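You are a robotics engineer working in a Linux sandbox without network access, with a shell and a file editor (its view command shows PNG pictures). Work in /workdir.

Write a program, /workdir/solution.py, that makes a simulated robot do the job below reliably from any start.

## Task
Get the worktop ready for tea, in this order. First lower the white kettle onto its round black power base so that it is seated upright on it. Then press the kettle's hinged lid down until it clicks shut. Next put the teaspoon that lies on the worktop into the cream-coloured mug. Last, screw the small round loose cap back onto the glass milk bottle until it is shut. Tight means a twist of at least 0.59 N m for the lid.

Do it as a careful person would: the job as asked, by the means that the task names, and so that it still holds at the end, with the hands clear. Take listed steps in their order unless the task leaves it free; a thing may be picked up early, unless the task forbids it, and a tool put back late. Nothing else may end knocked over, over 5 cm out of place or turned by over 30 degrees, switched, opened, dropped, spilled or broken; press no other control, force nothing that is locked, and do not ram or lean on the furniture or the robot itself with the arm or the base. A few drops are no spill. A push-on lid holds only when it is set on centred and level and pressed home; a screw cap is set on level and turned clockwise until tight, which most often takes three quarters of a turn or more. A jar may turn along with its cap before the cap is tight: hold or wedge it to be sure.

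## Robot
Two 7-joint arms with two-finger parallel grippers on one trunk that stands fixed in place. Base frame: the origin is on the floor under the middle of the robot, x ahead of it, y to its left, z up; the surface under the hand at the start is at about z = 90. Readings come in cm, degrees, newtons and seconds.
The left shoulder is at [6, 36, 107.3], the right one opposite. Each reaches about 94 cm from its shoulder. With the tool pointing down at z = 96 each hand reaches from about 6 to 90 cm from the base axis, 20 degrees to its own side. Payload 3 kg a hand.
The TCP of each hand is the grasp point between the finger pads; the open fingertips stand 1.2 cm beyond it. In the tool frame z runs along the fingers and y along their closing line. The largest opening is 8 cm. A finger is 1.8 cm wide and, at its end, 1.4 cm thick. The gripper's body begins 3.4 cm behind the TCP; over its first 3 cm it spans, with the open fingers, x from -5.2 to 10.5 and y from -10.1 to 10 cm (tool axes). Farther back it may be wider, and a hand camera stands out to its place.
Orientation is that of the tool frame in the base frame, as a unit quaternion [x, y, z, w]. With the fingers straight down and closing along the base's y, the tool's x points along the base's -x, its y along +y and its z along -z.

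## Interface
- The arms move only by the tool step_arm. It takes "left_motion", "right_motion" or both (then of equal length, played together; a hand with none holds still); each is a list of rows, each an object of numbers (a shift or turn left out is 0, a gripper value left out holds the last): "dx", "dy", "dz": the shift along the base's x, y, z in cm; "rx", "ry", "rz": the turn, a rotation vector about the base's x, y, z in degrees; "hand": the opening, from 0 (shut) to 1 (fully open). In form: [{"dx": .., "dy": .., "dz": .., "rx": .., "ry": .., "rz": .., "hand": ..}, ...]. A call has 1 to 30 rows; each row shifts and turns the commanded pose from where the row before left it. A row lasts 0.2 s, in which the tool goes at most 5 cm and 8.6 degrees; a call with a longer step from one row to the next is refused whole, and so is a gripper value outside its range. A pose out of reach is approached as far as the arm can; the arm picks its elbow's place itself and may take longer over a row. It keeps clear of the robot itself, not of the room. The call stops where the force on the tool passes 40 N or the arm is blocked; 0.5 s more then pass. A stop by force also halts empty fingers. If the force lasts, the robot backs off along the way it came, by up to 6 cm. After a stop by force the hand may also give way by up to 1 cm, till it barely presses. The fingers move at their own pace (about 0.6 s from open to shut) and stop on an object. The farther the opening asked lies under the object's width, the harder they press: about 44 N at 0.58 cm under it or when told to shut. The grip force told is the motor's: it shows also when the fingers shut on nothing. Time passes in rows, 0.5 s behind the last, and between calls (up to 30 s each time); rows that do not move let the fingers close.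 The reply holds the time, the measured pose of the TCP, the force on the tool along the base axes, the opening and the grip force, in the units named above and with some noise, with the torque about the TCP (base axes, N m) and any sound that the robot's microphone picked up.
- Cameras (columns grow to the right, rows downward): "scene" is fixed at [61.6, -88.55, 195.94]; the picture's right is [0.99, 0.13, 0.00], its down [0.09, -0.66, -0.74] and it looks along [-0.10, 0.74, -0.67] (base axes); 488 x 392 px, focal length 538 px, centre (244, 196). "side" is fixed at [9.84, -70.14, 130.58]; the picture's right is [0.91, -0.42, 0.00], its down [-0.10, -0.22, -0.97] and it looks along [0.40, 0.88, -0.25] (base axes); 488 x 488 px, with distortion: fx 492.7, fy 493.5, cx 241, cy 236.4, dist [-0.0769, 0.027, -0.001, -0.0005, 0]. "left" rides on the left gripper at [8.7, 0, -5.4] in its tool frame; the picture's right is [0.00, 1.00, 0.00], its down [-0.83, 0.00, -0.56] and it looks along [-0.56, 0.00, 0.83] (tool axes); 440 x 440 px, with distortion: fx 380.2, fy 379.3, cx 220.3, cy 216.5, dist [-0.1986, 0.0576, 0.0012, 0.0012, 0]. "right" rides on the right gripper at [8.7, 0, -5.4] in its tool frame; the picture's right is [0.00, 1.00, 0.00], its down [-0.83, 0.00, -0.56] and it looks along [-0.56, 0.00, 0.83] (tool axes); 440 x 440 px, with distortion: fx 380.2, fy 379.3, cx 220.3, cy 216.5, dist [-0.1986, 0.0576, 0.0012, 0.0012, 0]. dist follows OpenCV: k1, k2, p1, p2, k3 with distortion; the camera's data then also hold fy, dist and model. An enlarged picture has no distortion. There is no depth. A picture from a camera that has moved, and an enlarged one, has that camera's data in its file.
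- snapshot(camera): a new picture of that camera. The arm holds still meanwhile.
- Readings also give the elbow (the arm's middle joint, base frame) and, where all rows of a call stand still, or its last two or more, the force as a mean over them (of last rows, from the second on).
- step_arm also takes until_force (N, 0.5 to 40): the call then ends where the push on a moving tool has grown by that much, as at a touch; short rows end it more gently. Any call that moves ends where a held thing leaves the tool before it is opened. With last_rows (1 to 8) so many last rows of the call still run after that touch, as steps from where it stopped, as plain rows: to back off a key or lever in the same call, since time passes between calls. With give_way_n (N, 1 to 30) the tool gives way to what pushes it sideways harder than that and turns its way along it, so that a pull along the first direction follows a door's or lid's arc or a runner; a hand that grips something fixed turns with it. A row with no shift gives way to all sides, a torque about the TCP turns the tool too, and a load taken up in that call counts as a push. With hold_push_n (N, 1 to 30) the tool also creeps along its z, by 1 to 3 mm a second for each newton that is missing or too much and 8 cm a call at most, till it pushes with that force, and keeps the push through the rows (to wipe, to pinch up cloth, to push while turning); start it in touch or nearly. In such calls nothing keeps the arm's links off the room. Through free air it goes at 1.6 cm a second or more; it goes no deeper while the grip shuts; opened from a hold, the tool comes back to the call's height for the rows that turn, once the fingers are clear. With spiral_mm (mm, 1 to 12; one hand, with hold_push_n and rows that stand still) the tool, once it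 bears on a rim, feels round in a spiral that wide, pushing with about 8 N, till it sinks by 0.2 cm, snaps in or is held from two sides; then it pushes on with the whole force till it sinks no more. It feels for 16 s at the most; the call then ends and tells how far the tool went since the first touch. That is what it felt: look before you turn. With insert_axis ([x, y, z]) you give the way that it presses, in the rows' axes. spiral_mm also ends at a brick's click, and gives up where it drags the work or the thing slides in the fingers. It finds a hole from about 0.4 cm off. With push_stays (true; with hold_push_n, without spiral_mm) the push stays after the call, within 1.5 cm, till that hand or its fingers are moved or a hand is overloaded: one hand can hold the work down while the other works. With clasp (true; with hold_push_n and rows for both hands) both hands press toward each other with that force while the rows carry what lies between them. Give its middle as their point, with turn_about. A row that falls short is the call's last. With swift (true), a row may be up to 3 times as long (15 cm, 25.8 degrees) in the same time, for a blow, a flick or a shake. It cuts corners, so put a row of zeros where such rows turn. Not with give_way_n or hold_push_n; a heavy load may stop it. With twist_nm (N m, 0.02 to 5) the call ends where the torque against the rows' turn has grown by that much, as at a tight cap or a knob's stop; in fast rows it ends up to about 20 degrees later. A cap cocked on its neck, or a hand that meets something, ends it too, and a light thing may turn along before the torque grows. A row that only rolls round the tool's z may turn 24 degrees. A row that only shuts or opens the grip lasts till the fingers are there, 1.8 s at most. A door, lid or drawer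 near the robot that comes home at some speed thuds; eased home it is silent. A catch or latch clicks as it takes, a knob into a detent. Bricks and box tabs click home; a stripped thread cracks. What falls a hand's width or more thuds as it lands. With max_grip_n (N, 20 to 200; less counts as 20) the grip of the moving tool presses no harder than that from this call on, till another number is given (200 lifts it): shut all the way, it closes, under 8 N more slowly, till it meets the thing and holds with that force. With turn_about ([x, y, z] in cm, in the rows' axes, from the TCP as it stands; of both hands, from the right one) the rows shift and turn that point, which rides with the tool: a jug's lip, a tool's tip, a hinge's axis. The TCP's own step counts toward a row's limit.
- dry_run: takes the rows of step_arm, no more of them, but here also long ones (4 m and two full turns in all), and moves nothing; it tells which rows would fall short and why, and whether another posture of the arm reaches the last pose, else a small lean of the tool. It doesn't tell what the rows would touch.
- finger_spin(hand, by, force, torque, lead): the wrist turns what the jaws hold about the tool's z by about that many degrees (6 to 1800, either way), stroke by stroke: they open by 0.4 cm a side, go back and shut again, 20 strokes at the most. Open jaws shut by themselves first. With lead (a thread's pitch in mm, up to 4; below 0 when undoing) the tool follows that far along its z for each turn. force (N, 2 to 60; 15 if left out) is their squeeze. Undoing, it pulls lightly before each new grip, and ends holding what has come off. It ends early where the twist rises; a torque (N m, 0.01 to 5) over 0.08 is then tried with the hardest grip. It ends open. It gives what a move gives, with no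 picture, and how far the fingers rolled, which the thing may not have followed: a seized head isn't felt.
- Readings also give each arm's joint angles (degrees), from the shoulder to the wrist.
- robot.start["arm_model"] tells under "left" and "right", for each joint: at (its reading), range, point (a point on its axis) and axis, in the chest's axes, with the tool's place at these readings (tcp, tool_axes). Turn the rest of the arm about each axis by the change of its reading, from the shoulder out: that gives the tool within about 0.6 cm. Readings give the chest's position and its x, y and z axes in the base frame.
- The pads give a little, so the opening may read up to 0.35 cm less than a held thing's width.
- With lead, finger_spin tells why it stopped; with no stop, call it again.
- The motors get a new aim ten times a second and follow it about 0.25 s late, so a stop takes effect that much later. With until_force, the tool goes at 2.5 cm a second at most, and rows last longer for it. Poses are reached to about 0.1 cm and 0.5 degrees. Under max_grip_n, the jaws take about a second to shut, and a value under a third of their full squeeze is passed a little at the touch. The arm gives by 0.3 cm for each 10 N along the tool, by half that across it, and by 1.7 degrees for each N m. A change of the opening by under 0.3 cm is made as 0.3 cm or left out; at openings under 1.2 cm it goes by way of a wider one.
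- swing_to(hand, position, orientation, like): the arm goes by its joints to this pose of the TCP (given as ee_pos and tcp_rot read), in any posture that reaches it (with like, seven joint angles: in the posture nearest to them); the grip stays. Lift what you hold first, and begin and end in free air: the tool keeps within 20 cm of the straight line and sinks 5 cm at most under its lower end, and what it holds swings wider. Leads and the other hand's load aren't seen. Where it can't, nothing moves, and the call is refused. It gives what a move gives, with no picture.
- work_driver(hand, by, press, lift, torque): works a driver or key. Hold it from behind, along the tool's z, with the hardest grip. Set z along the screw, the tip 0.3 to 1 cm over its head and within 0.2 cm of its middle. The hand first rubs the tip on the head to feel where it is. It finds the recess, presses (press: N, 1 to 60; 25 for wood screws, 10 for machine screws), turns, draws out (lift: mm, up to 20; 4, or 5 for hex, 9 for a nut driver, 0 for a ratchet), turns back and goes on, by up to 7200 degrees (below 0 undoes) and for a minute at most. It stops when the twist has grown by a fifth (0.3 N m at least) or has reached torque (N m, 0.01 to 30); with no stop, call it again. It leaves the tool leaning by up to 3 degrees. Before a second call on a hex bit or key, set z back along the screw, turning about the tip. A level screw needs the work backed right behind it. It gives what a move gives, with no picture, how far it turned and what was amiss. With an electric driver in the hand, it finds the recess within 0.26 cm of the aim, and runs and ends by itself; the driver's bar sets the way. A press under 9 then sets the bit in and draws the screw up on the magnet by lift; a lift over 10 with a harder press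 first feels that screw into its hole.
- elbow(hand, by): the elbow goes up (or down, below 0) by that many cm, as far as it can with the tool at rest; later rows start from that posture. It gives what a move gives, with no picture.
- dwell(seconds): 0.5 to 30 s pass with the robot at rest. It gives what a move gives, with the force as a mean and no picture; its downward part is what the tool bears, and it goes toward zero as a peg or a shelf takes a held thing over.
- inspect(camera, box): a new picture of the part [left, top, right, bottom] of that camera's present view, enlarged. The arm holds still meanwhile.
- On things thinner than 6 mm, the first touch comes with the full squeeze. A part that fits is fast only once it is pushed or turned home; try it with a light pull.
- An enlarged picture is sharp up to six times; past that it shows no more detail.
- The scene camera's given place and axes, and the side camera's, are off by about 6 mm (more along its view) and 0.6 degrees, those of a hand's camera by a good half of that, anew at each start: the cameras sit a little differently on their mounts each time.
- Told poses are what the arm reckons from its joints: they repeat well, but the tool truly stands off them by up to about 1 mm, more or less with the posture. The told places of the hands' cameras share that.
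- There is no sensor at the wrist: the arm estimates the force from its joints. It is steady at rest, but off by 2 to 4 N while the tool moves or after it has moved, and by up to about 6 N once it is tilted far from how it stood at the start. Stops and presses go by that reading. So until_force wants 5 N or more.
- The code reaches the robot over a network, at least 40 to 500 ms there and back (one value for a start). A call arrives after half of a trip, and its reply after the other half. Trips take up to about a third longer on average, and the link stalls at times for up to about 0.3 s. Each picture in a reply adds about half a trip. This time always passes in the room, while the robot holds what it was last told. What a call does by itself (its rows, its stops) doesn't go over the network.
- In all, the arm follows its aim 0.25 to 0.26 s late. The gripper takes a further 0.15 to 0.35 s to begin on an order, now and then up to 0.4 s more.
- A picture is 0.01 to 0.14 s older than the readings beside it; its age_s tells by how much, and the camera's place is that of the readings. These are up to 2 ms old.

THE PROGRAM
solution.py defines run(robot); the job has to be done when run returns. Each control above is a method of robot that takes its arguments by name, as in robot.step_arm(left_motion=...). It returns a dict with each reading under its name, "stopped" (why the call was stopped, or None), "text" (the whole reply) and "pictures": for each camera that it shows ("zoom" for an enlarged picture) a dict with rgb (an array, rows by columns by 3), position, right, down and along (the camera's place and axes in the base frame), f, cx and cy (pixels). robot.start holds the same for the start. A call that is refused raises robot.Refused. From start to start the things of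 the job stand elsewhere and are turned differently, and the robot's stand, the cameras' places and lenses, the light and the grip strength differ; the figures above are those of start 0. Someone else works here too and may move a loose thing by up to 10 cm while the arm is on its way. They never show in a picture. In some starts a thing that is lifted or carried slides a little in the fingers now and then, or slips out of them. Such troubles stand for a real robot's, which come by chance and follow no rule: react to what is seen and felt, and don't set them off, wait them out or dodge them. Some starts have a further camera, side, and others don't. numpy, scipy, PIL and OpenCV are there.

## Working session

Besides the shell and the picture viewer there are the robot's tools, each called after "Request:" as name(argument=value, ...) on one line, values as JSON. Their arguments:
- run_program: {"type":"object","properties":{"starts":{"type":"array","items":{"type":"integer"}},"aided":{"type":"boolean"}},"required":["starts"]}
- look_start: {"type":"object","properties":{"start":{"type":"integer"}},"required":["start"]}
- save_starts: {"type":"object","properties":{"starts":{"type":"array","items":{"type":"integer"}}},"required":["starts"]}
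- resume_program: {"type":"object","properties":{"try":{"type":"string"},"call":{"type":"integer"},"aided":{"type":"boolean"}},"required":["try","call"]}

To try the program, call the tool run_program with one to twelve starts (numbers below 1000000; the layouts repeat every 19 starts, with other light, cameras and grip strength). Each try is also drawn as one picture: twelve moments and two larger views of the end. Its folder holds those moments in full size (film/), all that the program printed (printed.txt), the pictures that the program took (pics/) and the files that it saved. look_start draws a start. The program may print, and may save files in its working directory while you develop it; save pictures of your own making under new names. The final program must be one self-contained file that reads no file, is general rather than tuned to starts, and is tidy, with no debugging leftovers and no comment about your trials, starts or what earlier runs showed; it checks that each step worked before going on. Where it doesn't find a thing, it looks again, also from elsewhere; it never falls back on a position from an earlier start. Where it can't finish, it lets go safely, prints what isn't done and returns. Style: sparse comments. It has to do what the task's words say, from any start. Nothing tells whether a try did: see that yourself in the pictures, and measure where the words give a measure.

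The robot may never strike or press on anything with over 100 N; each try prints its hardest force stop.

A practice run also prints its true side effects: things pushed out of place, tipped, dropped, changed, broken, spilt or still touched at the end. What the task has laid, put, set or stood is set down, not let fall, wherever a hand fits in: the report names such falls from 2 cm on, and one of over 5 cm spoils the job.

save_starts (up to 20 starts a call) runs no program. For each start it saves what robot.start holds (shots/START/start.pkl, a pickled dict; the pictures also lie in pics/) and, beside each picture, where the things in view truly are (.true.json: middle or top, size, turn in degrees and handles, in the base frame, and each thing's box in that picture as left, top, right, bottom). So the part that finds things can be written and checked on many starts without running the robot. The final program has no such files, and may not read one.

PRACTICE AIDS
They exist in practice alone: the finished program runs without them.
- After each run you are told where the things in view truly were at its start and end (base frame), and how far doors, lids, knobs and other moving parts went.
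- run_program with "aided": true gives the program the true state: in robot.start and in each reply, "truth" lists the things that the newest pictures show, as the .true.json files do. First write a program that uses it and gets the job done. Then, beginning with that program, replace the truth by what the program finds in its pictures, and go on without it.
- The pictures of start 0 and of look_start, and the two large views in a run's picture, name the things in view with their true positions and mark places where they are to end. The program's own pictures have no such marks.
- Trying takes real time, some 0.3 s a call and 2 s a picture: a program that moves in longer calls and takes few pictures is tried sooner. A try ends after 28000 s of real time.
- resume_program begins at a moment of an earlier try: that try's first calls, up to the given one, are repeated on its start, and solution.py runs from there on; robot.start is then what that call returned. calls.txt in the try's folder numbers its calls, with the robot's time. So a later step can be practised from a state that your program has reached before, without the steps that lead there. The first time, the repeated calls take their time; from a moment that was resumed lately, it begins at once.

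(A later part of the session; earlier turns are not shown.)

```bash
cd /workdir && cat src/i_job.py
```

```text
# ---------------------------------------------------------------- the job

SEAT, CAP_REST, CAP_HOLD, TIGHT = 1.7, 18.4, 1.35, 0.59
SPOON_OPENING, SPOON_WIDTHS = 3.0, (0.08, 1.4)
CAP_OPENING, CAP_WIDTHS = 5.6, (3.9, 4.6)
MUG_ROOM = Solid(cylinders=[*KINDS["mug"].solid.cylinders, (0, 0, 4.8, 0, 6)], balls=KINDS["mug"].solid.balls)
CAPPING_ROOM = Solid(cylinders=[*KINDS["bottle"].solid.cylinders,
                                (0, 0, 5, 18.8, 23), (0, 0, 12, 22.5, 34), (0, 0, 8, 34, 60)])
Capping = namedtuple("Capping", "holder grasp plan move score")


def spoon_grips(along, lean, skew=0, roll=180):
    """Tool poses in the spoon's frame, with the fingertips just over the worktop."""
    height = 0.1 + 1.2 * np.cos(np.radians(lean)) + 0.9 * np.abs(np.sin(np.radians(lean)))
    return tool_pose(xyz(along, 0, height), skew, lean, roll)


class Tea(Porter):
    """The steps of the job; each may be begun anew after trouble."""

    # ------------------------------------------------------------ kettle

    def entries(self, n):
        """Offsets from the base's middle at which the kettle can come down clear of a cord that crosses it."""
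        if "cord" not in self.at:
            return np.zeros((n, 3))
        offsets = draw(2.5, 12, (3000, 1)) * heading(draw(0, 360, 3000))
        cord = level(self.kinds["cord"].solid.balls)
        return np.resize(offsets[spacing(offsets, cord).min(1) > 9.3], (n, 3))

    def seatings(self, hand, stands, n=3000):
        """Ways of carrying the kettle onto its base; stands(yaws) gives where it starts for each final yaw."""
        seat, grasp = place(self.at["base"]) + SEAT * UP, by_handle(1500)
        ends = upright(seat, yaw_of(self.room) + 180 + draw(-110, 110, 1500))[:, None]
        tools = (ends @ grasp.poses[:, None])[:, 0]
        plans = self.space(hand, "kettle", opening=grasp.opening).sift(
            chain(backed(tools, 8), (tools, 2)), Task(self.kinds["kettle"].solid, ends))
        if not plans:
            raise Trouble("the kettle's base is out of reach")
        index = RNG.choice([plan.index for plan in plans], n)
        yaws = yaw_of(ends[index, 0])
        starts = stands(yaws)
        swing, entries = either_way(yaws - yaw_of(starts)), self.entries(n)
        track, merit = self.tracks("kettle", starts, seat, swing, entries), -0.004 * np.abs(swing) - norm(entries)
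        return self.carries(hand, "kettle", grasp._replace(poses=grasp.poses[index]), track, merit)

    def turnings(self, hand, n=1500):
        """Ways of turning the kettle on the worktop so that it can then be carried by its handle."""
        kettle = self.at["kettle"]

        def free(poses):
            return (self.room_around("kettle", poses) > 2.5) & (self.inset(poses) > 9)

        def stands(yaws):
            shifts = level(RNG.normal(0, 7, (4, len(yaws), 3)))
            poses = upright(place(kettle) + shifts, yaws + RNG.normal(0, 50, len(yaws)))
            return poses[np.argmax([free(row) for row in poses], 0), np.arange(len(yaws))]

        onward = list(itertools.islice((plan for plan in self.seatings(hand, stands) if free(plan.track[0])), 30))
        if not onward:
            return []
        goals = np.resize([plan.track[0] for plan in onward], (n, 4, 4))
        swing = either_way(yaw_of(goals) - yaw_of(kettle))
        track = self.tracks("kettle", kettle, place(goals), swing)
        merit = np.resize([plan.score for plan in onward], n) - 0.008 * np.abs(swing)
        return (self.carries(hand, "kettle", by_handle(n), track, merit)
                or self.carries(hand, "kettle", by_rim(n), track, merit))

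    def feel_for_seat(self, load, entry, seat):
        """Lowers the kettle onto its base; where it bears early, it makes sure that the rim beside is higher still."""
        hand = load.hand

        def probe(pose):
            self.rig.move(hand, np.array([lifted(load.pose(), 1.2), lifted(pose, 2.0)]) @ load.held, 0.5, ease=1)
            return self.set_down(hand, "kettle", pose @ load.held)

        height = self.set_down(hand, "kettle", entry @ load.held)
        if "cord" in self.at:
            way = place(seat) - place(entry)
            self.rig.move(hand, lifted(np.array([entry, shifted(seat, 0.6 * unit(way))]), height + 0.4) @ load.held, 0.3)
            load.take(lifted(seat, height + 0.4)[None])
            height = self.set_down(hand, "kettle", seat @ load.held)
        if 0.15 < height < ASKEW:
            if probe(shifted(seat, 3 * unit(level(self.rig.arms[hand].shoulder - place(seat))))) < height + 0.25:
                raise Trouble("the base's recess is not to be felt")
            height = probe(seat)
        if not -0.8 < height < ASKEW:
            raise Trouble("the kettle does not meet its base")
        self.rig.move(hand, lifted(self.rig.pose(hand), -0.15))

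    def locate_base(self):
        """Finds the base anew, and notes its cord as an obstacle if that crosses it."""
        self.locate("base")
        cord = cord_over(self.sights["base"][-1], self.at["base"], self.room) - place(self.at["base"])
        if len(cord) > 2:
            self.kinds["cord"] = Kind(Solid(balls=[(x, y, z, 0.6) for x, y, _ in cord for z in (3, 4.7)]), *[None] * 4)
            self.note("cord", frame(place(self.at["base"])))

    def locate_kettle(self):
        if self.rig.clicks:
            self.kinds["kettle"] = kettle_kind(0)
        self.locate("kettle")

    def seat_kettle(self):
        self.at.pop("cord", None)
        self.survey()
        self.locate_kettle()
        if "base" not in self.stowed:
            self.locate_base()
        hand = self.hands_for(place(self.at["base"]))[0]
        plans = self.seatings(hand, lambda _: self.at["kettle"])
        if not plans:
            self.carry(hand, "kettle", self.turnings(hand))
            self.locate_kettle()
            plans = self.seatings(hand, lambda _: self.at["kettle"])
        self.carry(hand, "kettle", plans, self.feel_for_seat)
        self.at.pop("cord", None)
        self.stowed |= {"kettle", "base"}
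        self.locate_kettle()
        if norm(level(place(self.at["kettle"]) - place(self.at["base"]))) > 1.5:
            raise Trouble("the kettle is not seated on its base")

    # ------------------------------------------------------------ lid

    def finger_ways(self, hand, tips, spread, lid_angle, merit=0.0):
        """Paths that take the shut fingers' tips through rows of points in the kettle's frame; with their plans."""
        n = len(tips)
        axes = tool_pose((0, 0, 0), 180 + draw(-spread, spread, n), draw(15, 78, n), draw(0, 360, n))[:, None, :3, :3]
        paths = self.at["kettle"] @ backed(frame(tips, axes), 1.0)
        task = Task(kettle_kind(lid_angle).solid, self.at["kettle"])
        return paths, self.space(hand, "kettle", opening=0).sift(paths, task, merit, 1200, thrift=0.02)

    def lid_pushes(self, hand):
        return self.finger_ways(hand, np.tile(polyline([(13, 0, 28.6), (4, 0, 28.6)], 3), (800, 1, 1)), 100, 55)

    def lid_presses(self, hand, n=1500):
        """Presses on the knob or, where that is out of reach, on the lid beside it."""
        spots = xyz(draw(-3, 2.5, n), RNG.choice([-3.6, 3.6], n), 20.4)
        spots[::3] = apply(lid_frame(0), KNOB)
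        return self.finger_ways(hand, spots[:, None] + np.outer([5, 2.5, 0], UP), 180, 0, spots[:, 2] - 0.3 * spots[:, 0])

    def shut_lid(self):
        rig, hand, shut = self.rig, self.hands_for(place(self.at["kettle"]))[0], kettle_kind(0)
        rig.grip(hand, 0)
        if self.kinds["kettle"] is KINDS["kettle"]:
            paths, plans = self.lid_pushes(hand)
            path = paths[self.reach(hand, plans).index]
            rig.glide(hand, path, 0.5, until_force=7)
            rig.move(hand, path[0])
            if marked([self.look_at("kettle", 24)], shut.marks, self.at["kettle"], self.room) < 0.5:
                raise Trouble("the kettle's lid is still up")
            self.kinds["kettle"] = shut
        paths, plans = self.lid_presses(hand)
        path = paths[self.reach(hand, plans).index]
        pressed = rig.glide(hand, lifted(path[-1], -1), 0.3, until_force=7 if rig.clicks else 20)
        rig.move(hand, path[0])
        if not pressed:
            raise Trouble("the kettle's lid is not to be felt")

    # ------------------------------------------------------------ spoon

    def spoon_picks(self, hand, spoons, grips, merit=0.0):
        paths = chain(lifted(spoons @ grips, 11), (spoons @ grips, 3))
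        task = Task(KINDS["spoon"].solid, spoons[..., None, :, :])
        return self.space(hand, "spoon", opening=SPOON_OPENING).sift(paths, task, merit)

    def spoon_drops(self, hand, held, posture=None, n=200):
        """Paths that stand the spoon in the mug, bowl first, and then leave it; with their plans."""
        azimuth = draw(0, 360, n)
        tips = frame(place(self.at["mug"]) + 1.2 * heading(azimuth) + 0.6 * UP,
                     turn(UP, azimuth) @ turn(LEFT, draw(70, 82, n)))
        tools = tips @ frame(-SPOON_TIP) @ held
        paths = chain(lifted(tools, 12), (tools, 4), (lifted(backed(tools, 4), 5), 2))
        space = self.space(hand, "spoon", "mug", opening=SPOON_OPENING, posture=posture)
        return paths, space.sift(paths, Task(MUG_ROOM, self.at["mug"]), thrift=0.015)

    def plan_spoon(self, n=600):
        """The hand, its grasp and its plans for picking the spoon up so that it can go into the mug."""
        along, lean = draw(-5, -3, n), draw(0, 45, n)
        grasp = Grasp(spoon_grips(along, lean), SPOON_OPENING, SPOON_WIDTHS)
        merit, options = -0.03 * np.abs(lean - 25) - 0.4 * np.abs(along + 3.6), []
        self.park(*HANDS)
        for hand in HANDS:
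            for pick in self.spoon_picks(hand, self.at["spoon"], grasp.poses, merit)[:40:4]:
                drops = self.spoon_drops(hand, grasp.poses[pick.index], pick.posture)[1]
                options += [(pick.score + drop.score, hand, pick) for drop in drops[:1]]
        options.sort(key=lambda option: -option[0])
        return options and (options[0][1], grasp, [pick for _, hand, pick in options if hand == options[0][1]])

    def spoon_shifts(self, n=2000):
        """The hand and its plans for laying a hemmed-in spoon where it can be gripped well."""
        spoon = self.at["spoon"]
        goals = upright(place(spoon) + level(RNG.normal(0, 12, (n, 3))), draw(0, 360, n))
        goals = goals[(self.room_around("spoon", goals) > 4) & (self.inset(goals) > 10)]
        for hand in self.hands_for(place(spoon)):
            plans = self.spoon_picks(hand, goals, spoon_grips(-3.6, 25))[:40]
            if plans:
                ends, skew = np.resize(goals[[plan.index for plan in plans]], (n, 4, 4)), draw(-35, 35, n)
                grips = lifted(spoon_grips(draw(-2, 1.5, n), draw(-55, 55, n), skew, RNG.choice([0, 180], n)), 0.2)
                track = self.tracks("spoon", spoon, place(ends), wrap(yaw_of(ends) - yaw_of(spoon) - skew))
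                plans = self.carries(hand, "spoon", Grasp(grips, 4.0, SPOON_WIDTHS), track, -0.03 * np.abs(skew))
            if plans:
                return hand, plans
        raise Trouble("there is no way to take the spoon")

    def see_spoon(self, hand, held):
        """The tool's pose in the frame of the spoon that it holds, or None if the spoon's bowl does not show."""
        rig = self.rig
        held, score = spoon_in_hand(rig.snapshot(hand), rig.pose(hand), held, rig.opening(hand) < 0.35)
        return held if score > 0.17 else None

    def aim_spoon(self, hand, grasp, held):
        """Brings the spoon over the mug; gives the path that takes it in, and how it sits in the fingers."""
        for _ in range(4):
            paths, plans = self.spoon_drops(hand, held)
            path = paths[self.bring(hand, "spoon", held, plans).index]
            self.check_hold(hand, "spoon", grasp)
            planned, held = apply(path[4] @ inv(held), SPOON_TIP), self.see_spoon(hand, held)
            if held is None:
                break
            miss = planned - apply(path[4] @ inv(held), SPOON_TIP)
            if norm(miss) < 0.9:
                return shifted(path, miss), held
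        raise Trouble("the spoon does not sit well in the fingers")

    def insert_spoon(self):
        rig = self.rig
        self.locate("spoon")
        choice = self.plan_spoon()
        if not choice:
            hand, plans = self.spoon_shifts()
            self.carry(hand, "spoon", plans)
            self.locate("spoon")
            choice = self.plan_spoon()
        if not choice:
            raise Trouble("there is no way to get the spoon into the mug")
        hand, grasp, picks = choice
        with self.holding(hand, "spoon", grasp, picks) as held:
            path, held = self.aim_spoon(hand, grasp, held)
            rig.move(hand, np.array([path[0], lifted(path[4], 1.5)]), 1.0, until_force=6)
            if self.see_spoon(hand, held) is not None:
                raise Trouble("the spoon's bowl still shows, so it is not in the mug")
            if self.set_down(hand, "spoon", path[4]) < -0.9:
                raise Trouble("the mug's bottom is not to be felt")
            rig.grip(hand, SPOON_OPENING)
            rig.move(hand, path[5:], 1.0, ease=2)

    def put_spoon(self):
        self.at.pop("spoon", None)
        self.survey()
        self.locate("mug")
        if "spoon" in self.at:
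            self.kinds["mug"] = KINDS["mug"]
            self.insert_spoon()
        self.kinds["mug"] = mug_kind(True)
        if not any(spoon_in_mug(self.look_at("mug", distance), self.at["mug"]) > 0.27 for distance in (24, 20, 28)):
            raise Trouble("the spoon is not in the mug")
        self.stowed.add("spoon")

    # ------------------------------------------------------------ bottle

    def body_grips(self, hand, stands, merit):
        """Tool poses at which a hand holds the bottle's body at each of the stands, with their plans."""
        n = len(stands)
        tools = backed(tool_pose(place(lifted(stands, draw(5, 7.5, n))), draw(0, 360, n), draw(82, 91, n), 180), 0.6)
        space, task = self.space(hand, "bottle", opening=8), Task(CAPPING_ROOM, stands[:, None])
        return tools, space.sift(chain(backed(tools, 9), (tools, 3)), task, merit, 1500)

    def cap_picks(self, hand, stand, **setting):
        grasp = Grasp(tool_pose(CAP_HOLD * UP, np.arange(0, 360, 10.0)), 6.5, CAP_WIDTHS)
        tools = self.at["cap"] @ grasp.poses
        space = self.space(hand, "cap", "bottle", opening=grasp.opening, extra=[(stand, KINDS["bottle"].solid)], **setting)
        return grasp, space.sift(chain(lifted(tools, 10), (tools, 3)), self.task("cap"), thrift=0.015)

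    def twists(self, hand, stand, **setting):
        """Sweeps by which a hand can turn the cap clockwise after it has come down on the bottle, with their plans."""
        sweeps, rolls = (grid.ravel() for grid in np.meshgrid([310, 260, 160], np.arange(0, 360, 10.0)))
        heights = CAP_REST + CAP_HOLD + np.r_[5, 2.5, np.zeros(17)]
        turned = np.outer(sweeps, np.r_[0, 0, np.linspace(0, 1, 17)])
        paths = tool_pose(place(stand) + heights[:, None] * UP, rolls[:, None] - turned)
        space = self.space(hand, "bottle", "cap", opening=CAP_OPENING, **setting)
        return sweeps, space.sift(paths, merit=0.01 * sweeps, thrift=0.01)

    def bottle_moves(self, goal, leeway=0.0, n=500):
        """The hand and its plans for carrying the bottle to a point, or within some leeway of it."""
        misses = draw(0, leeway, n)
        goals = goal + misses[:, None] * heading(draw(0, 360, n))
        for hand in self.hands_for((place(self.at["bottle"]) + goal) / 2):
            track = self.tracks("bottle", self.at["bottle"], goals, np.zeros(n))
            plans = self.carries(hand, "bottle", by_neck(n), track, -misses)
            if plans:
                break
        return hand, plans

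    def cappings(self, n=1200):
        """Ways to cap the bottle: the hand that holds it, its grasp and plan, and how the bottle gets there."""
        bottle = self.at["bottle"]
        stands = upright(apply(self.room, xyz(draw(6 - DEPTH, -44, n), draw(-100, -20, n), 0)), yaw_of(bottle))
        stands = np.concatenate([stands[self.room_around("bottle", stands) > 3], np.tile(bottle, (80, 1, 1))])
        stands = stands[norm(place(stands) - place(self.at["cap"])) > 13]
        way, options = norm(place(stands) - place(bottle)), []
        for holder in HANDS:
            tools, plans = self.body_grips(holder, stands, 3.0 * (way < 0.1) - 0.03 * way)
            best = {plan.index: plan for plan in plans[::-1]}
            options += [(holder, plan, tools[plan.index]) for plan in best.values()]
        for holder, plan, tool in sorted(options, key=lambda option: -option[1].score)[:60]:
            stand, capper = stands[plan.index], partner(holder)
            beside = self.rig.arms[holder].solve(tool[None], plan.posture[None])[0][0]
            twists = self.twists(capper, stand, beside=beside)[1]
            picks = twists and self.cap_picks(capper, stand, beside=beside, posture=twists[0].posture)[1]
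            move = self.bottle_moves(place(stand)) if picks and way[plan.index] > 0.1 else None
            if picks and (not move or move[1]):
                score = plan.score + twists[0].score + picks[0].score + (move[1][0].score if move else 5)
                yield Capping(holder, Grasp(inv(stand) @ tool, 8, (6.5, 7.6)), plan, move, score)

    def screw(self, hand, sweep):
        """Turns the cap in strokes until the wrist feels it tight; tells the greatest twist that it took."""
        rig, twists = self.rig, []

        def strain(readings):
            return max(readings) - np.median(twists[:8]) if readings else 0.0

        for attempt in range(6):
            turned = strained = 0
            while turned < sweep and strained < 40 and strain(twists) < TIGHT + 0.25:
                easy = strain(twists[-3:]) < 0.3
                step = min(15 if easy else 5, sweep - turned)
                rig.roll(hand, -step, 5 if easy else 2.5, **({"hold_push_n": 6} if easy else {}))
                turned, strained = turned + step, strained + step * (not easy)
                twists.append(rig.twist(hand))
            if attempt == 0 and turned < 160:
                rig.roll(hand, turned, 5)
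                raise Trouble("the cap sits cocked on the neck")
            if strain(twists) > TIGHT + 0.15:
                break
            rig.grip(hand, CAP_OPENING)
            rig.roll(hand, turned, 8)
            rig.grip(hand, 0)
        return strain(twists)

    def cap_is_held(self, picture, cap):
        """Whether a picture shows the cap level at its pose in the fingers, or a little lower."""
        return max(likeness([picture], KINDS["cap"], lifted(cap, -sunk), []) for sunk in np.arange(0, 0.9, 0.1)) > SURE

    def screw_cap_on(self, hand):
        """Picks the cap up, sets it on the bottle and screws it down; tells the twist that it took."""
        rig, plans = self.rig, self.twists(hand, self.at["bottle"])[1]
        if not plans:
            raise Trouble("there is no way to turn the cap")
        grasp, plans = self.cap_picks(hand, self.at["bottle"], posture=plans[0].posture)
        with self.holding(hand, "cap", grasp, plans) as held:
            held = inv(fit([rig.snapshot(hand)], KINDS["cap"], rig.pose(hand) @ inv(held), [])) @ rig.pose(hand)
            sweeps, plans = self.twists(hand, self.at["bottle"])
            sweep = sweeps[self.bring(hand, "cap", held, plans).index]
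            picture, cap = rig.snapshot(hand), rig.pose(hand) @ inv(held)
            if not (self.has_hold(hand, grasp) and self.cap_is_held(picture, cap)):
                raise Trouble("the cap does not sit well in the fingers")
            tool = shifted(rig.pose(hand), place(self.confirm("bottle", picture)) + CAP_REST * UP - place(cap))
            rig.move(hand, np.array([lifted(tool, 4), lifted(tool, 2)]), 1.0, until_force=6)
            height = self.set_down(hand, "cap", tool)
            if not -0.6 < height < 1.0:
                raise Trouble("the cap does not meet the bottle's mouth")
            if height > 0.2:
                rig.grip(hand, 5.0)
                rig.move(hand, tool, 0.3, until_force=6)
                rig.grip(hand, 0)
            twist = self.screw(hand, sweep)
            rig.grip(hand, CAP_OPENING)
            self.rise(hand)
        return twist

    def cap_bottle(self):
        rig = self.rig
        self.survey()
        self.locate("cap")
        self.locate("bottle")
        self.park(*HANDS)
        cappings = list(itertools.islice(self.cappings(), 8))
        if not cappings:
            raise Trouble("there is no place where the bottle can be capped")
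        holder, grasp, plan, move, _ = max(cappings, key=lambda capping: capping.score)
        if move:
            self.carry(move[0], "bottle", move[1])
            self.park(partner(holder))
        rig.grip(holder, grasp.opening)
        self.reach(holder, [plan])
        with self.gripping(holder, "bottle", grasp):
            twist = self.screw_cap_on(partner(holder))
            self.kinds["bottle"] = bottle_kind(True)
            self.stowed.add("cap")
        if twist < TIGHT + 0.05:
            raise Trouble("the cap is not tight")

    def return_bottle(self):
        """Puts the bottle back where it was taken from, if it had to be moved."""
        if "bottle" in self.origins:
            self.survey()
            self.locate("bottle")
            home = place(self.origins["bottle"])
            if norm(place(self.at["bottle"]) - home) > 3:
                self.park(*HANDS)
                hand, plans = self.bottle_moves(home, 2.5)
                self.carry(hand, "bottle", plans)
                self.locate("bottle")

    def stand_clear(self):
        self.park(*HANDS)


def achieved(step, attempts=8):
    for _ in range(attempts):
        try:
            step()
            return True
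        except Trouble as trouble:
            print(f"{step.__name__}: {trouble}")
    return False


def run(robot):
    tea = Tea(Rig(robot))
    job = {"seat the kettle on its base": tea.seat_kettle, "shut the kettle's lid": tea.shut_lid,
           "put the teaspoon into the mug": tea.put_spoon, "screw the cap onto the bottle": tea.cap_bottle}
    tidying = {"put the bottle back": tea.return_bottle, "take the hands clear": tea.stand_clear}
    undone = list(itertools.dropwhile(lambda words: achieved(job[words]), job))
    undone += [words for words, step in tidying.items() if not achieved(step)]
    print("Not done: " + "; ".join(undone) if undone else "All done.")
```

```bash
cd /workdir && cat src/f_find.py src/g_kitchen.py
```

```text
# ---------------------------------------------------------------- finding things

STAY = 0.04


def agreements(picture, poses, points, tangents, width):
    """How well the picture's edges run along curves set at the poses, point by point, and which points are in view."""
    across, along, seen = picture.edges(apply(poses, points), tangents @ np.swapaxes(poses[..., :3, :3], -1, -2), width)
    return ((across - 3 * along) / (across + 3 * along + 0.012 ** 2)).clip(-0.3), seen


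def alignment(picture, poses, points, tangents, width):
    agreement, seen = agreements(picture, poses, points, tangents, width)
    return (agreement * seen).sum(-1), seen.sum(-1)


def in_sight(points, eye, placed, depth=0.5):
    """Which points are not hidden from the eye by the solids."""
    steps = np.minimum(np.r_[1:10:1.0, 10:45:1.8][:, None, None], norm(eye - points)[:, None])
    return distance_to(placed, points + steps * unit(eye - points)).min(0) > -depth


def traced(picture, outline, pose, placed):
    points, tangents = outline.trace(apply(inv(pose), picture.eye))
    shown = in_sight(apply(pose, points), picture.eye, placed) if placed else slice(None)
    return points[shown], tangents[shown]


def settle(pictures, outline, pose, placed, reach, arm=0.0):
    """Slides an outline over its level until it fits; with a lever arm it may turn as well."""
    first = pose
    for step in reach / 2.0 ** np.arange(1, 6):
        offsets = lattice(step, step, arm and np.degrees(step / arm))
        trials, score = pose @ upright(level(offsets), offsets[:, 2]), np.full(len(offsets), 1e-3)
        for picture in pictures:
            total, seen = picture.strength(trials, *traced(picture, outline, pose, placed),
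                                           step * picture.scale(place(pose)))
            score += total / (seen + 5) * seen.mean()
        strayed = np.hypot(norm(place(trials) - place(first)), arm * np.radians(norm(turn_between(first, trials))))
        pose = trials[np.argmax(np.log(score) - STAY * (strayed / reach) ** 2)]
    return pose


def find_room(pictures):
    """The room's frame, from the worktop's front edge, the dark strip at its back and the left wall's foot."""
    angles, backs = np.meshgrid(np.arange(-70, 70.1, 1.0), np.arange(80, 150, 0.7))
    poses = upright(TOP * UP, angles.ravel()) @ frame(xyz(backs.ravel(), 0, 0))
    y = np.arange(-50, 50, 3.0)
    score = 0
    for picture in pictures:
        score += 0.6 * alignment(picture, poses, xyz(-DEPTH - 0.3, y, 0), np.tile(LEFT, (len(y), 1)), 2.2)[0]
        (top, a), (strip, _), (wall, b) = (picture.colours(apply(poses, xyz(x, y, z)))
                                           for x, z in ((-2.5, 0), (-0.3, 0.4), (0, 2.8)))
        score += 3 * (np.clip((np.minimum(top, wall) - strip)[..., 0] / 0.5 - 0.6, 0, 1) * a * b).sum(-1)
    poses = poses[np.argmax(score)] @ frame(xyz(0, np.arange(45, 110, 0.4), 0))
    corner = stroke([(-DEPTH, 0, 0), (0, 0, 0), (0, 0, 40)], 2.0)
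    score = sum(alignment(picture, poses, corner[:, :3], corner[:, 3:6], 1.4)[0] for picture in pictures)
    return poses[np.argmax(score)]


def worktop_tone(picture, room):
    tones, seen = picture.colours(apply(room, lattice(3, 5, 0, count=11) + [-37, -56, 0]))
    tones = tones[seen > 0.9] if (seen > 0.9).sum() > 5 else picture.tones[::9, ::9].reshape(-1, 4)
    return np.median(tones[tones[:, 0] >= np.percentile(tones[:, 0], 30)], 0) * [1, 1, 1, 0]


def marked(pictures, marks, poses, room):
    """How well the pictures show all the marks at each of the poses, up to 1."""
    grounds, result = [worktop_tone(picture, room) for picture in pictures], 1.0
    for points, weights, (bad, good) in marks:
        total, count = 0, 0
        for picture, ground in zip(pictures, grounds):
            tones, seen = picture.colours(apply(poses, points))
            shown = np.clip(((tones - ground) @ weights - bad) / (good - bad), 0, 1)
            total, count = total + (shown * seen).sum(-1), count + seen.sum(-1)
        result = result * np.minimum(1, 0.15 + (total + 0.5) / (count + 1))
    return result


def response(chart, key, yaw):
    """How well the chart's edges follow a key curve that is turned by yaw, for each of its places."""
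    half = int(norm(key[:, :2]).max() * chart.density) + 3
    cells = np.round(key[:, :3] @ turn(UP, yaw).T * chart.density).astype(int) + half
    kernel = np.zeros((2 * half + 1, 2 * half + 1, 3), np.float32)
    np.add.at(kernel, (cells[:, 1], cells[:, 0]), level(-heading(2 * (bearing(key[:, 3:6]) + yaw)), 1) / len(cells))
    cosine, sine, views = (cv2.filter2D(image, -1, blur(kernel[..., k], 0.8), borderType=cv2.BORDER_CONSTANT)
                           for k, image in enumerate(chart.section(float(key[:, 2].mean().round(1)))))
    return (cosine + sine) / (views + 0.6)


def candidates(chart, kind):
    """Poses at which all the kind's keys fit the chart better than nearby, and how well."""
    best, best_yaw = np.full(chart.x.shape, -1.0), np.zeros(chart.x.shape)
    for yaw in np.arange(0, 360, 4 if len(kind.keys) > 1 else 360):
        score = np.min([response(chart, key, yaw) for key in kind.keys], 0)
        best_yaw[score > best] = yaw
        best = np.maximum(best, score)
    cells = np.nonzero((best == ndimage.maximum_filter(best, 7)) & (best > 0.03))
    return chart.pose @ upright(xyz(chart.x[cells], chart.y[cells], 0), best_yaw[cells]), best[cells]


def likeness(pictures, kind, pose, others):
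    """How well the edges in the pictures follow the kind's outline at the pose, up to 1."""
    total, count = 0, 0
    for picture in pictures:
        edges = traced(picture, kind.outline, pose, others + [(pose, kind.solid)])
        agreement, seen = alignment(picture, pose, *edges, 0.08 * picture.scale(apply(pose, kind.keys[0][0, :3])))
        total, count = total + agreement, count + seen
    return total / (count + 12)


def best_turn(pictures, kind, pose, room):
    poses = pose @ upright((0, 0, 0), np.arange(0, 360, 8.0))
    pictures = [picture for picture in pictures if picture.colours(apply(pose, kind.keys[0][:, :3]))[1].any()]
    score = 60.0 * len(pictures) * marked(pictures, kind.marks, poses, room) + np.zeros(len(poses))
    for picture, (k, trial) in itertools.product(pictures, enumerate(poses)):
        edges = traced(picture, kind.outline, trial, [(trial, kind.solid)])
        total, seen = alignment(picture, trial, *edges, 0.3 * picture.scale(place(pose)))
        score[k] += total - 0.25 * seen
    return poses[np.argmax(score)]


def fit(pictures, kind, pose, others):
    """The better of a wide and a narrow search, as strong edges nearby may draw the wide one off."""
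    placed = others + [(pose, kind.solid)]
    return max((settle(pictures, kind.outline, pose, placed, reach, 7.0 * kind.turns) for reach in (0.8, 0.35)),
               key=lambda settled: likeness(pictures, kind, settled, others))


def find(chart, kind, room, others, known):
    """The likeliest pose of a kind of thing on the worktop and how sure it is; a known pose is favoured."""
    def rated(guess, favour=1.0):
        pose = fit(pictures, kind, guess, others)
        return pose, favour * likeness(pictures, kind, pose, others) * marked(pictures, kind.marks, pose, room)

    pictures, (poses, scores) = chart.pictures, candidates(chart, kind)
    spots = place(inv(room) @ poses)
    free = (spots[:, 0] > -DEPTH) & (distance_to([(room, FURNITURE), *others], place(poses) + 0.8 * UP) > 0)
    poses, scores, found = poses[free], scores[free], [(None, 0.0) if known is None else rated(known, 1.2)]
    if not len(poses):
        return found[0]
    free_turn = kind.turns and len(kind.keys) == 1
    trials = poses[:, None] @ upright((0, 0, 0), np.arange(0, 360, 15 if free_turn else 360))
    scores = scores * marked(pictures, kind.marks, trials, room).max(1)
    for k in np.argsort(-scores)[:4]:
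        if scores[k] > 0.5 * scores.max():
            found.append(rated(best_turn(pictures, kind, poses[k], room) if free_turn else poses[k]))
    return max(found, key=lambda pair: pair[1])


def cord_over(picture, base, room):
    """Points at which the white cord shows against the kettle's dark base."""
    grid = lattice(0.2, 0.2, 0, count=45).reshape(91, 91, 3)
    points = apply(base, grid + 2.5 * UP)
    tones, seen = picture.colours(points)
    glare = 2 * tones[..., 0] - ndimage.grey_opening(tones[..., 0], 9) - worktop_tone(picture, room)[0]
    return points[(glare * seen > 1.15) & (norm(grid) < 8.2)][::4]


class Imprint:
    """The edges that a gripped thing shows to the hand's camera, by which it is followed if it slips."""
    PLAY = np.array([0.5, 0.15, 0.08, 1.5, 4, 3])

    def __init__(self, picture, kind, pose):
        points, self.tangents = traced(picture, kind.outline, pose, [(pose, kind.solid)])
        offsets = np.linspace(-0.45, 0.45, 61)[:, None]
        trials = points + offsets[..., None] * unit(np.cross(self.tangents, points - apply(inv(pose), picture.eye)))
        across, along, seen = picture.edges(apply(pose, trials), self.tangents @ pose[:3, :3].T, 1.4)
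        merit = (across - 3 * along) * seen * np.exp(-10 * offsets ** 2)
        clear = merit.max(0) > 0.012 ** 2
        self.points, self.tangents = trials[merit.argmax(0), np.arange(len(points))][clear], self.tangents[clear]
        self.first = {width: self.contrast(picture, pose, width) for width in (5.5, 3.5, 2.2, 1.4)}

    def contrast(self, picture, poses, width):
        tangents = self.tangents @ np.swapaxes(poses[..., :3, :3], -1, -2)
        across, _, seen = picture.edges(apply(poses, self.points), tangents, width)
        return np.log1p(across / 0.012 ** 2) * seen

    def follow(self, picture, pose, pivot):
        """The pose to which the thing has shifted and swivelled about the pivot, and how sure that is, up to 1."""
        moves = RNG.normal(0, self.PLAY, (500, 6)) * draw(0, 1.5, (500, 1))
        for width, first in [item for item in self.first.items() for _ in range(3)]:
            poses = pose @ frame(pivot + moves[:, :3], spin(moves[:, 3:])) @ frame(-pivot)
            shares = np.minimum(self.contrast(picture, poses, width), first).sum(-1) / (first.sum() + 1)
            best = np.argsort(0.004 * norm(moves / self.PLAY) ** 2 - shares)[:25]
            moves = RNG.multivariate_normal(moves[best].mean(0), 2.5 * np.cov(moves[best].T), len(moves))
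        return poses[best[0]], shares[best[0]]


def spoon_in_hand(picture, tool, held, rolled):
    """The tool's pose in the frame of a spoon that may have swivelled and slid in the pads, and how sure that is."""
    pitches, slides = (grid.ravel() for grid in np.meshgrid(np.arange(-10, 90, 2.0), np.arange(-0.4, 2.1, 0.2)))
    helds, scores = frame(xyz(-slides, 0, 0)) @ held @ frame(axes=turn(LEFT, pitches)), []
    curves = np.vstack([SPOON_BOWL] + [SPOON_KEEL] * rolled)
    for roll in (-90, 90) if rolled else (0,):
        lying = frame(SPOON_GRIP, turn(AHEAD, roll) @ turn(LEFT, 7 * rolled)) @ frame(-SPOON_GRIP)
        total, seen = alignment(picture, tool @ inv(helds) @ lying, curves[:, :3], curves[:, 3:6], 1.4)
        scores.append(total / (seen + 12))
    scores = np.max(scores, 0)
    return helds[np.argmax(scores - 0.01 * np.minimum(np.abs(pitches / 5) + np.abs(slides / 0.5), 4))], scores.max()


def spoon_in_mug(picture, mug):
    """How much the mug's light rim is darkened at some spot, as by a spoon that leans across it."""
    rings = lattice(0.15, 0.15, 0, count=3)[:, None] + 3.72 * heading(np.arange(0, 360, 2.0)) + 9.5 * UP
    rim = max(picture.colours(apply(mug, rings))[0][..., 0], key=np.mean)
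    return (ndimage.grey_closing(rim, 15, mode="wrap") - rim).max()


# ---------------------------------------------------------------- going about in the kitchen

POST = (-13, 0, 7, 0, 165)
UNSEEN = Solid([[(-DEPTH - 6, 0), (-300, 0), (0, 33)]])
SURVEY = [(-56, -18, 0), (-18, -20, 0), (-58, -50, 0), (-36, -58, 0), (-58, -80, 0)]
SURE = 0.25


def varied(plans, count):
    """The best plans whose postures differ from each other."""
    chosen = []
    for plan in plans:
        if len(chosen) < count and all(norm(plan.posture - other.posture) > 30 for other in chosen):
            chosen.append(plan)
    return chosen


class Kitchen:
    """What is known of the room and its things, and how the arms move and look about in it."""

    def __init__(self, rig):
        self.rig, self.kinds = rig, dict(KINDS)
        self.at, self.sights, self.waited, self.stowed = {}, {}, {}, set()
        pictures = [rig.snapshot(hand) for hand in HANDS]
        self.room = settle(pictures, ROOM_EDGES, find_room(pictures), [], 2.4, 60)

    def note(self, name, pose, pictures=()):
        """Notes where a thing is, and the close pictures that show it there."""
        self.at[name], self.sights[name] = pose, list(pictures)

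    def placed(self, *without):
        return [(pose, self.kinds[name].solid) for name, pose in self.at.items() if name not in without]

    def fixed(self, *without):
        return [(self.room, FURNITURE)] + self.placed(*without)

    def inset(self, poses):
        """How far the poses are from the worktop's front edge."""
        return place(inv(self.room) @ poses)[..., 0] + DEPTH

    def task(self, name):
        return Task(self.kinds[name].solid, self.at[name])

    def space(self, hand, *without, opening=None, posture=None, beside=None, extra=()):
        """Room for a hand, some things left out; by default for the arms and fingers as they stand."""
        rig, other = self.rig, partner(hand)
        beside = rig.joints(other) if beside is None else beside
        centres, radii = rig.arms[other].balls(beside[None], np.vstack([HAND_BALLS, finger_balls(8)]))
        robot = Solid(cylinders=[POST], balls=np.c_[centres[0], radii + 0.5])
        return Space(rig.arms[hand], rig.joints(hand) if posture is None else posture,
                     [*self.fixed(*without), (np.eye(4), robot), *extra], (self.room, WORKTOP),
                     rig.opening(hand) if opening is None else opening)

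    def hands_for(self, point):
        return sorted(HANDS, key=lambda hand: norm(self.rig.arms[hand].shoulder - point))

    def reach(self, hand, plans, space=None):
        """Takes the arm to the posture of the first plan to which there is a way; gives that plan."""
        space = space or self.space(hand)
        for plan in varied(plans, 5):
            route = space.route(plan.posture)
            if route:
                self.rig.travel(hand, route)
                self.waited[hand] = place(self.rig.pose(hand))[2]
                return plan
        raise Trouble(f"there is no free way for the {hand} arm")

    def park(self, *hands):
        for hand in hands:
            postures = REST + np.outer([40, 25, 10, 0], np.eye(7)[0]) * (1 if hand == "left" else -1)
            best = postures[np.argmax(np.minimum(self.space(hand).clearance(postures), 5))]
            if np.abs(self.rig.joints(hand) - best).max() > 8:
                self.reach(hand, [Plan(0, best, 0)])

    def view(self, point, distance, extra=(), n=1000):
        """A picture of a point by the nearer hand, from a free place that is as high over it as may be."""
        hand = self.hands_for(point)[0]
        space = self.space(hand, extra=extra)
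        pitch, stretch = draw(40, 85, n), draw(0.9, 1.5, n)
        axes = turn(UP, draw(0, 360, n)) @ turn(LEFT, 90 + pitch) @ turn(UP, draw(0, 360, n))
        eyes = backed(frame(point, axes), distance * stretch)
        sight = point + np.linspace(0.3, 1, 14)[:, None, None] * (place(eyes) - point)
        merit = (0.4 * np.minimum(distance_to(space.obstacles[:len(self.at) + 2], sight).min(0), 8)
                 + 0.06 * np.minimum(pitch, 72) - 4 * np.maximum(stretch, 1.1))
        tools = eyes @ inv(self.rig.mounts[hand])
        self.reach(hand, space.sift(tools[:, None], merit=merit, tries=n, need=2.5, thrift=0.02), space)
        return self.rig.snapshot(hand)

    def survey(self):
        """Looks over the whole worktop from high up, and again from elsewhere for what is missing."""
        pictures, missing = [], [name for name in KINDS if name not in self.stowed]
        if self.at:
            self.park(*HANDS)
        for spread in (0, 6, 10):
            for point in apply(self.room, SURVEY + level(RNG.normal(0, spread, (len(SURVEY), 3)))):
                with suppress(Trouble):
                    pictures.append(self.view(point, 52, [(self.room, UNSEEN)]))
            if not pictures:
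                raise Trouble("the worktop cannot be seen")
            self.room = settle(pictures, ROOM_EDGES, self.room, [], 1.6, 60)
            chart = Chart(pictures, self.room @ frame((-37, -58, 0)), (42, 62), 4)
            for name in list(missing):
                pose, score = find(chart, self.kinds[name], self.room, self.placed(*missing), self.at.get(name))
                if score > SURE:
                    self.note(name, pose)
                    missing.remove(name)
            if not missing:
                break
        self.park(*HANDS)

    def look_at(self, name, distance):
        if name not in self.at:
            raise Trouble(f"the {name} is not to be found")
        spot, height = place(self.at[name]), self.kinds[name].keys[0][:, 2].mean()
        self.park(self.hands_for(spot + 0.5 * height * UP)[1])
        return self.view(spot + 0.5 * height * UP, distance + 0.8 * height)

    def locate(self, name):
        """Finds a thing anew from close by."""
        pictures = []
        for distance in (24, 32, 40):
            with suppress(Trouble):
                pictures.append(self.look_at(name, distance))
                chart = Chart(pictures, frame(place(self.at[name])), (20, 20), 5)
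                pose, score = find(chart, self.kinds[name], self.room, self.placed(name), self.at[name])
                if score > SURE:
                    return self.note(name, pose, pictures)
        raise Trouble(f"the {name} is not to be found")

    def confirm(self, name, picture):
        """Checks in a new picture that a thing still stands in its place, and measures it once more."""
        kind, others = self.kinds[name], self.placed(name)
        for pictures in (self.sights[name] + [picture], [picture]):
            pose = fit(pictures, kind, self.at[name], others)
            if likeness([picture], kind, pose, others) > SURE:
                self.note(name, pose, pictures)
                return pose
        raise Trouble(f"the {name} is no longer where it was")
```

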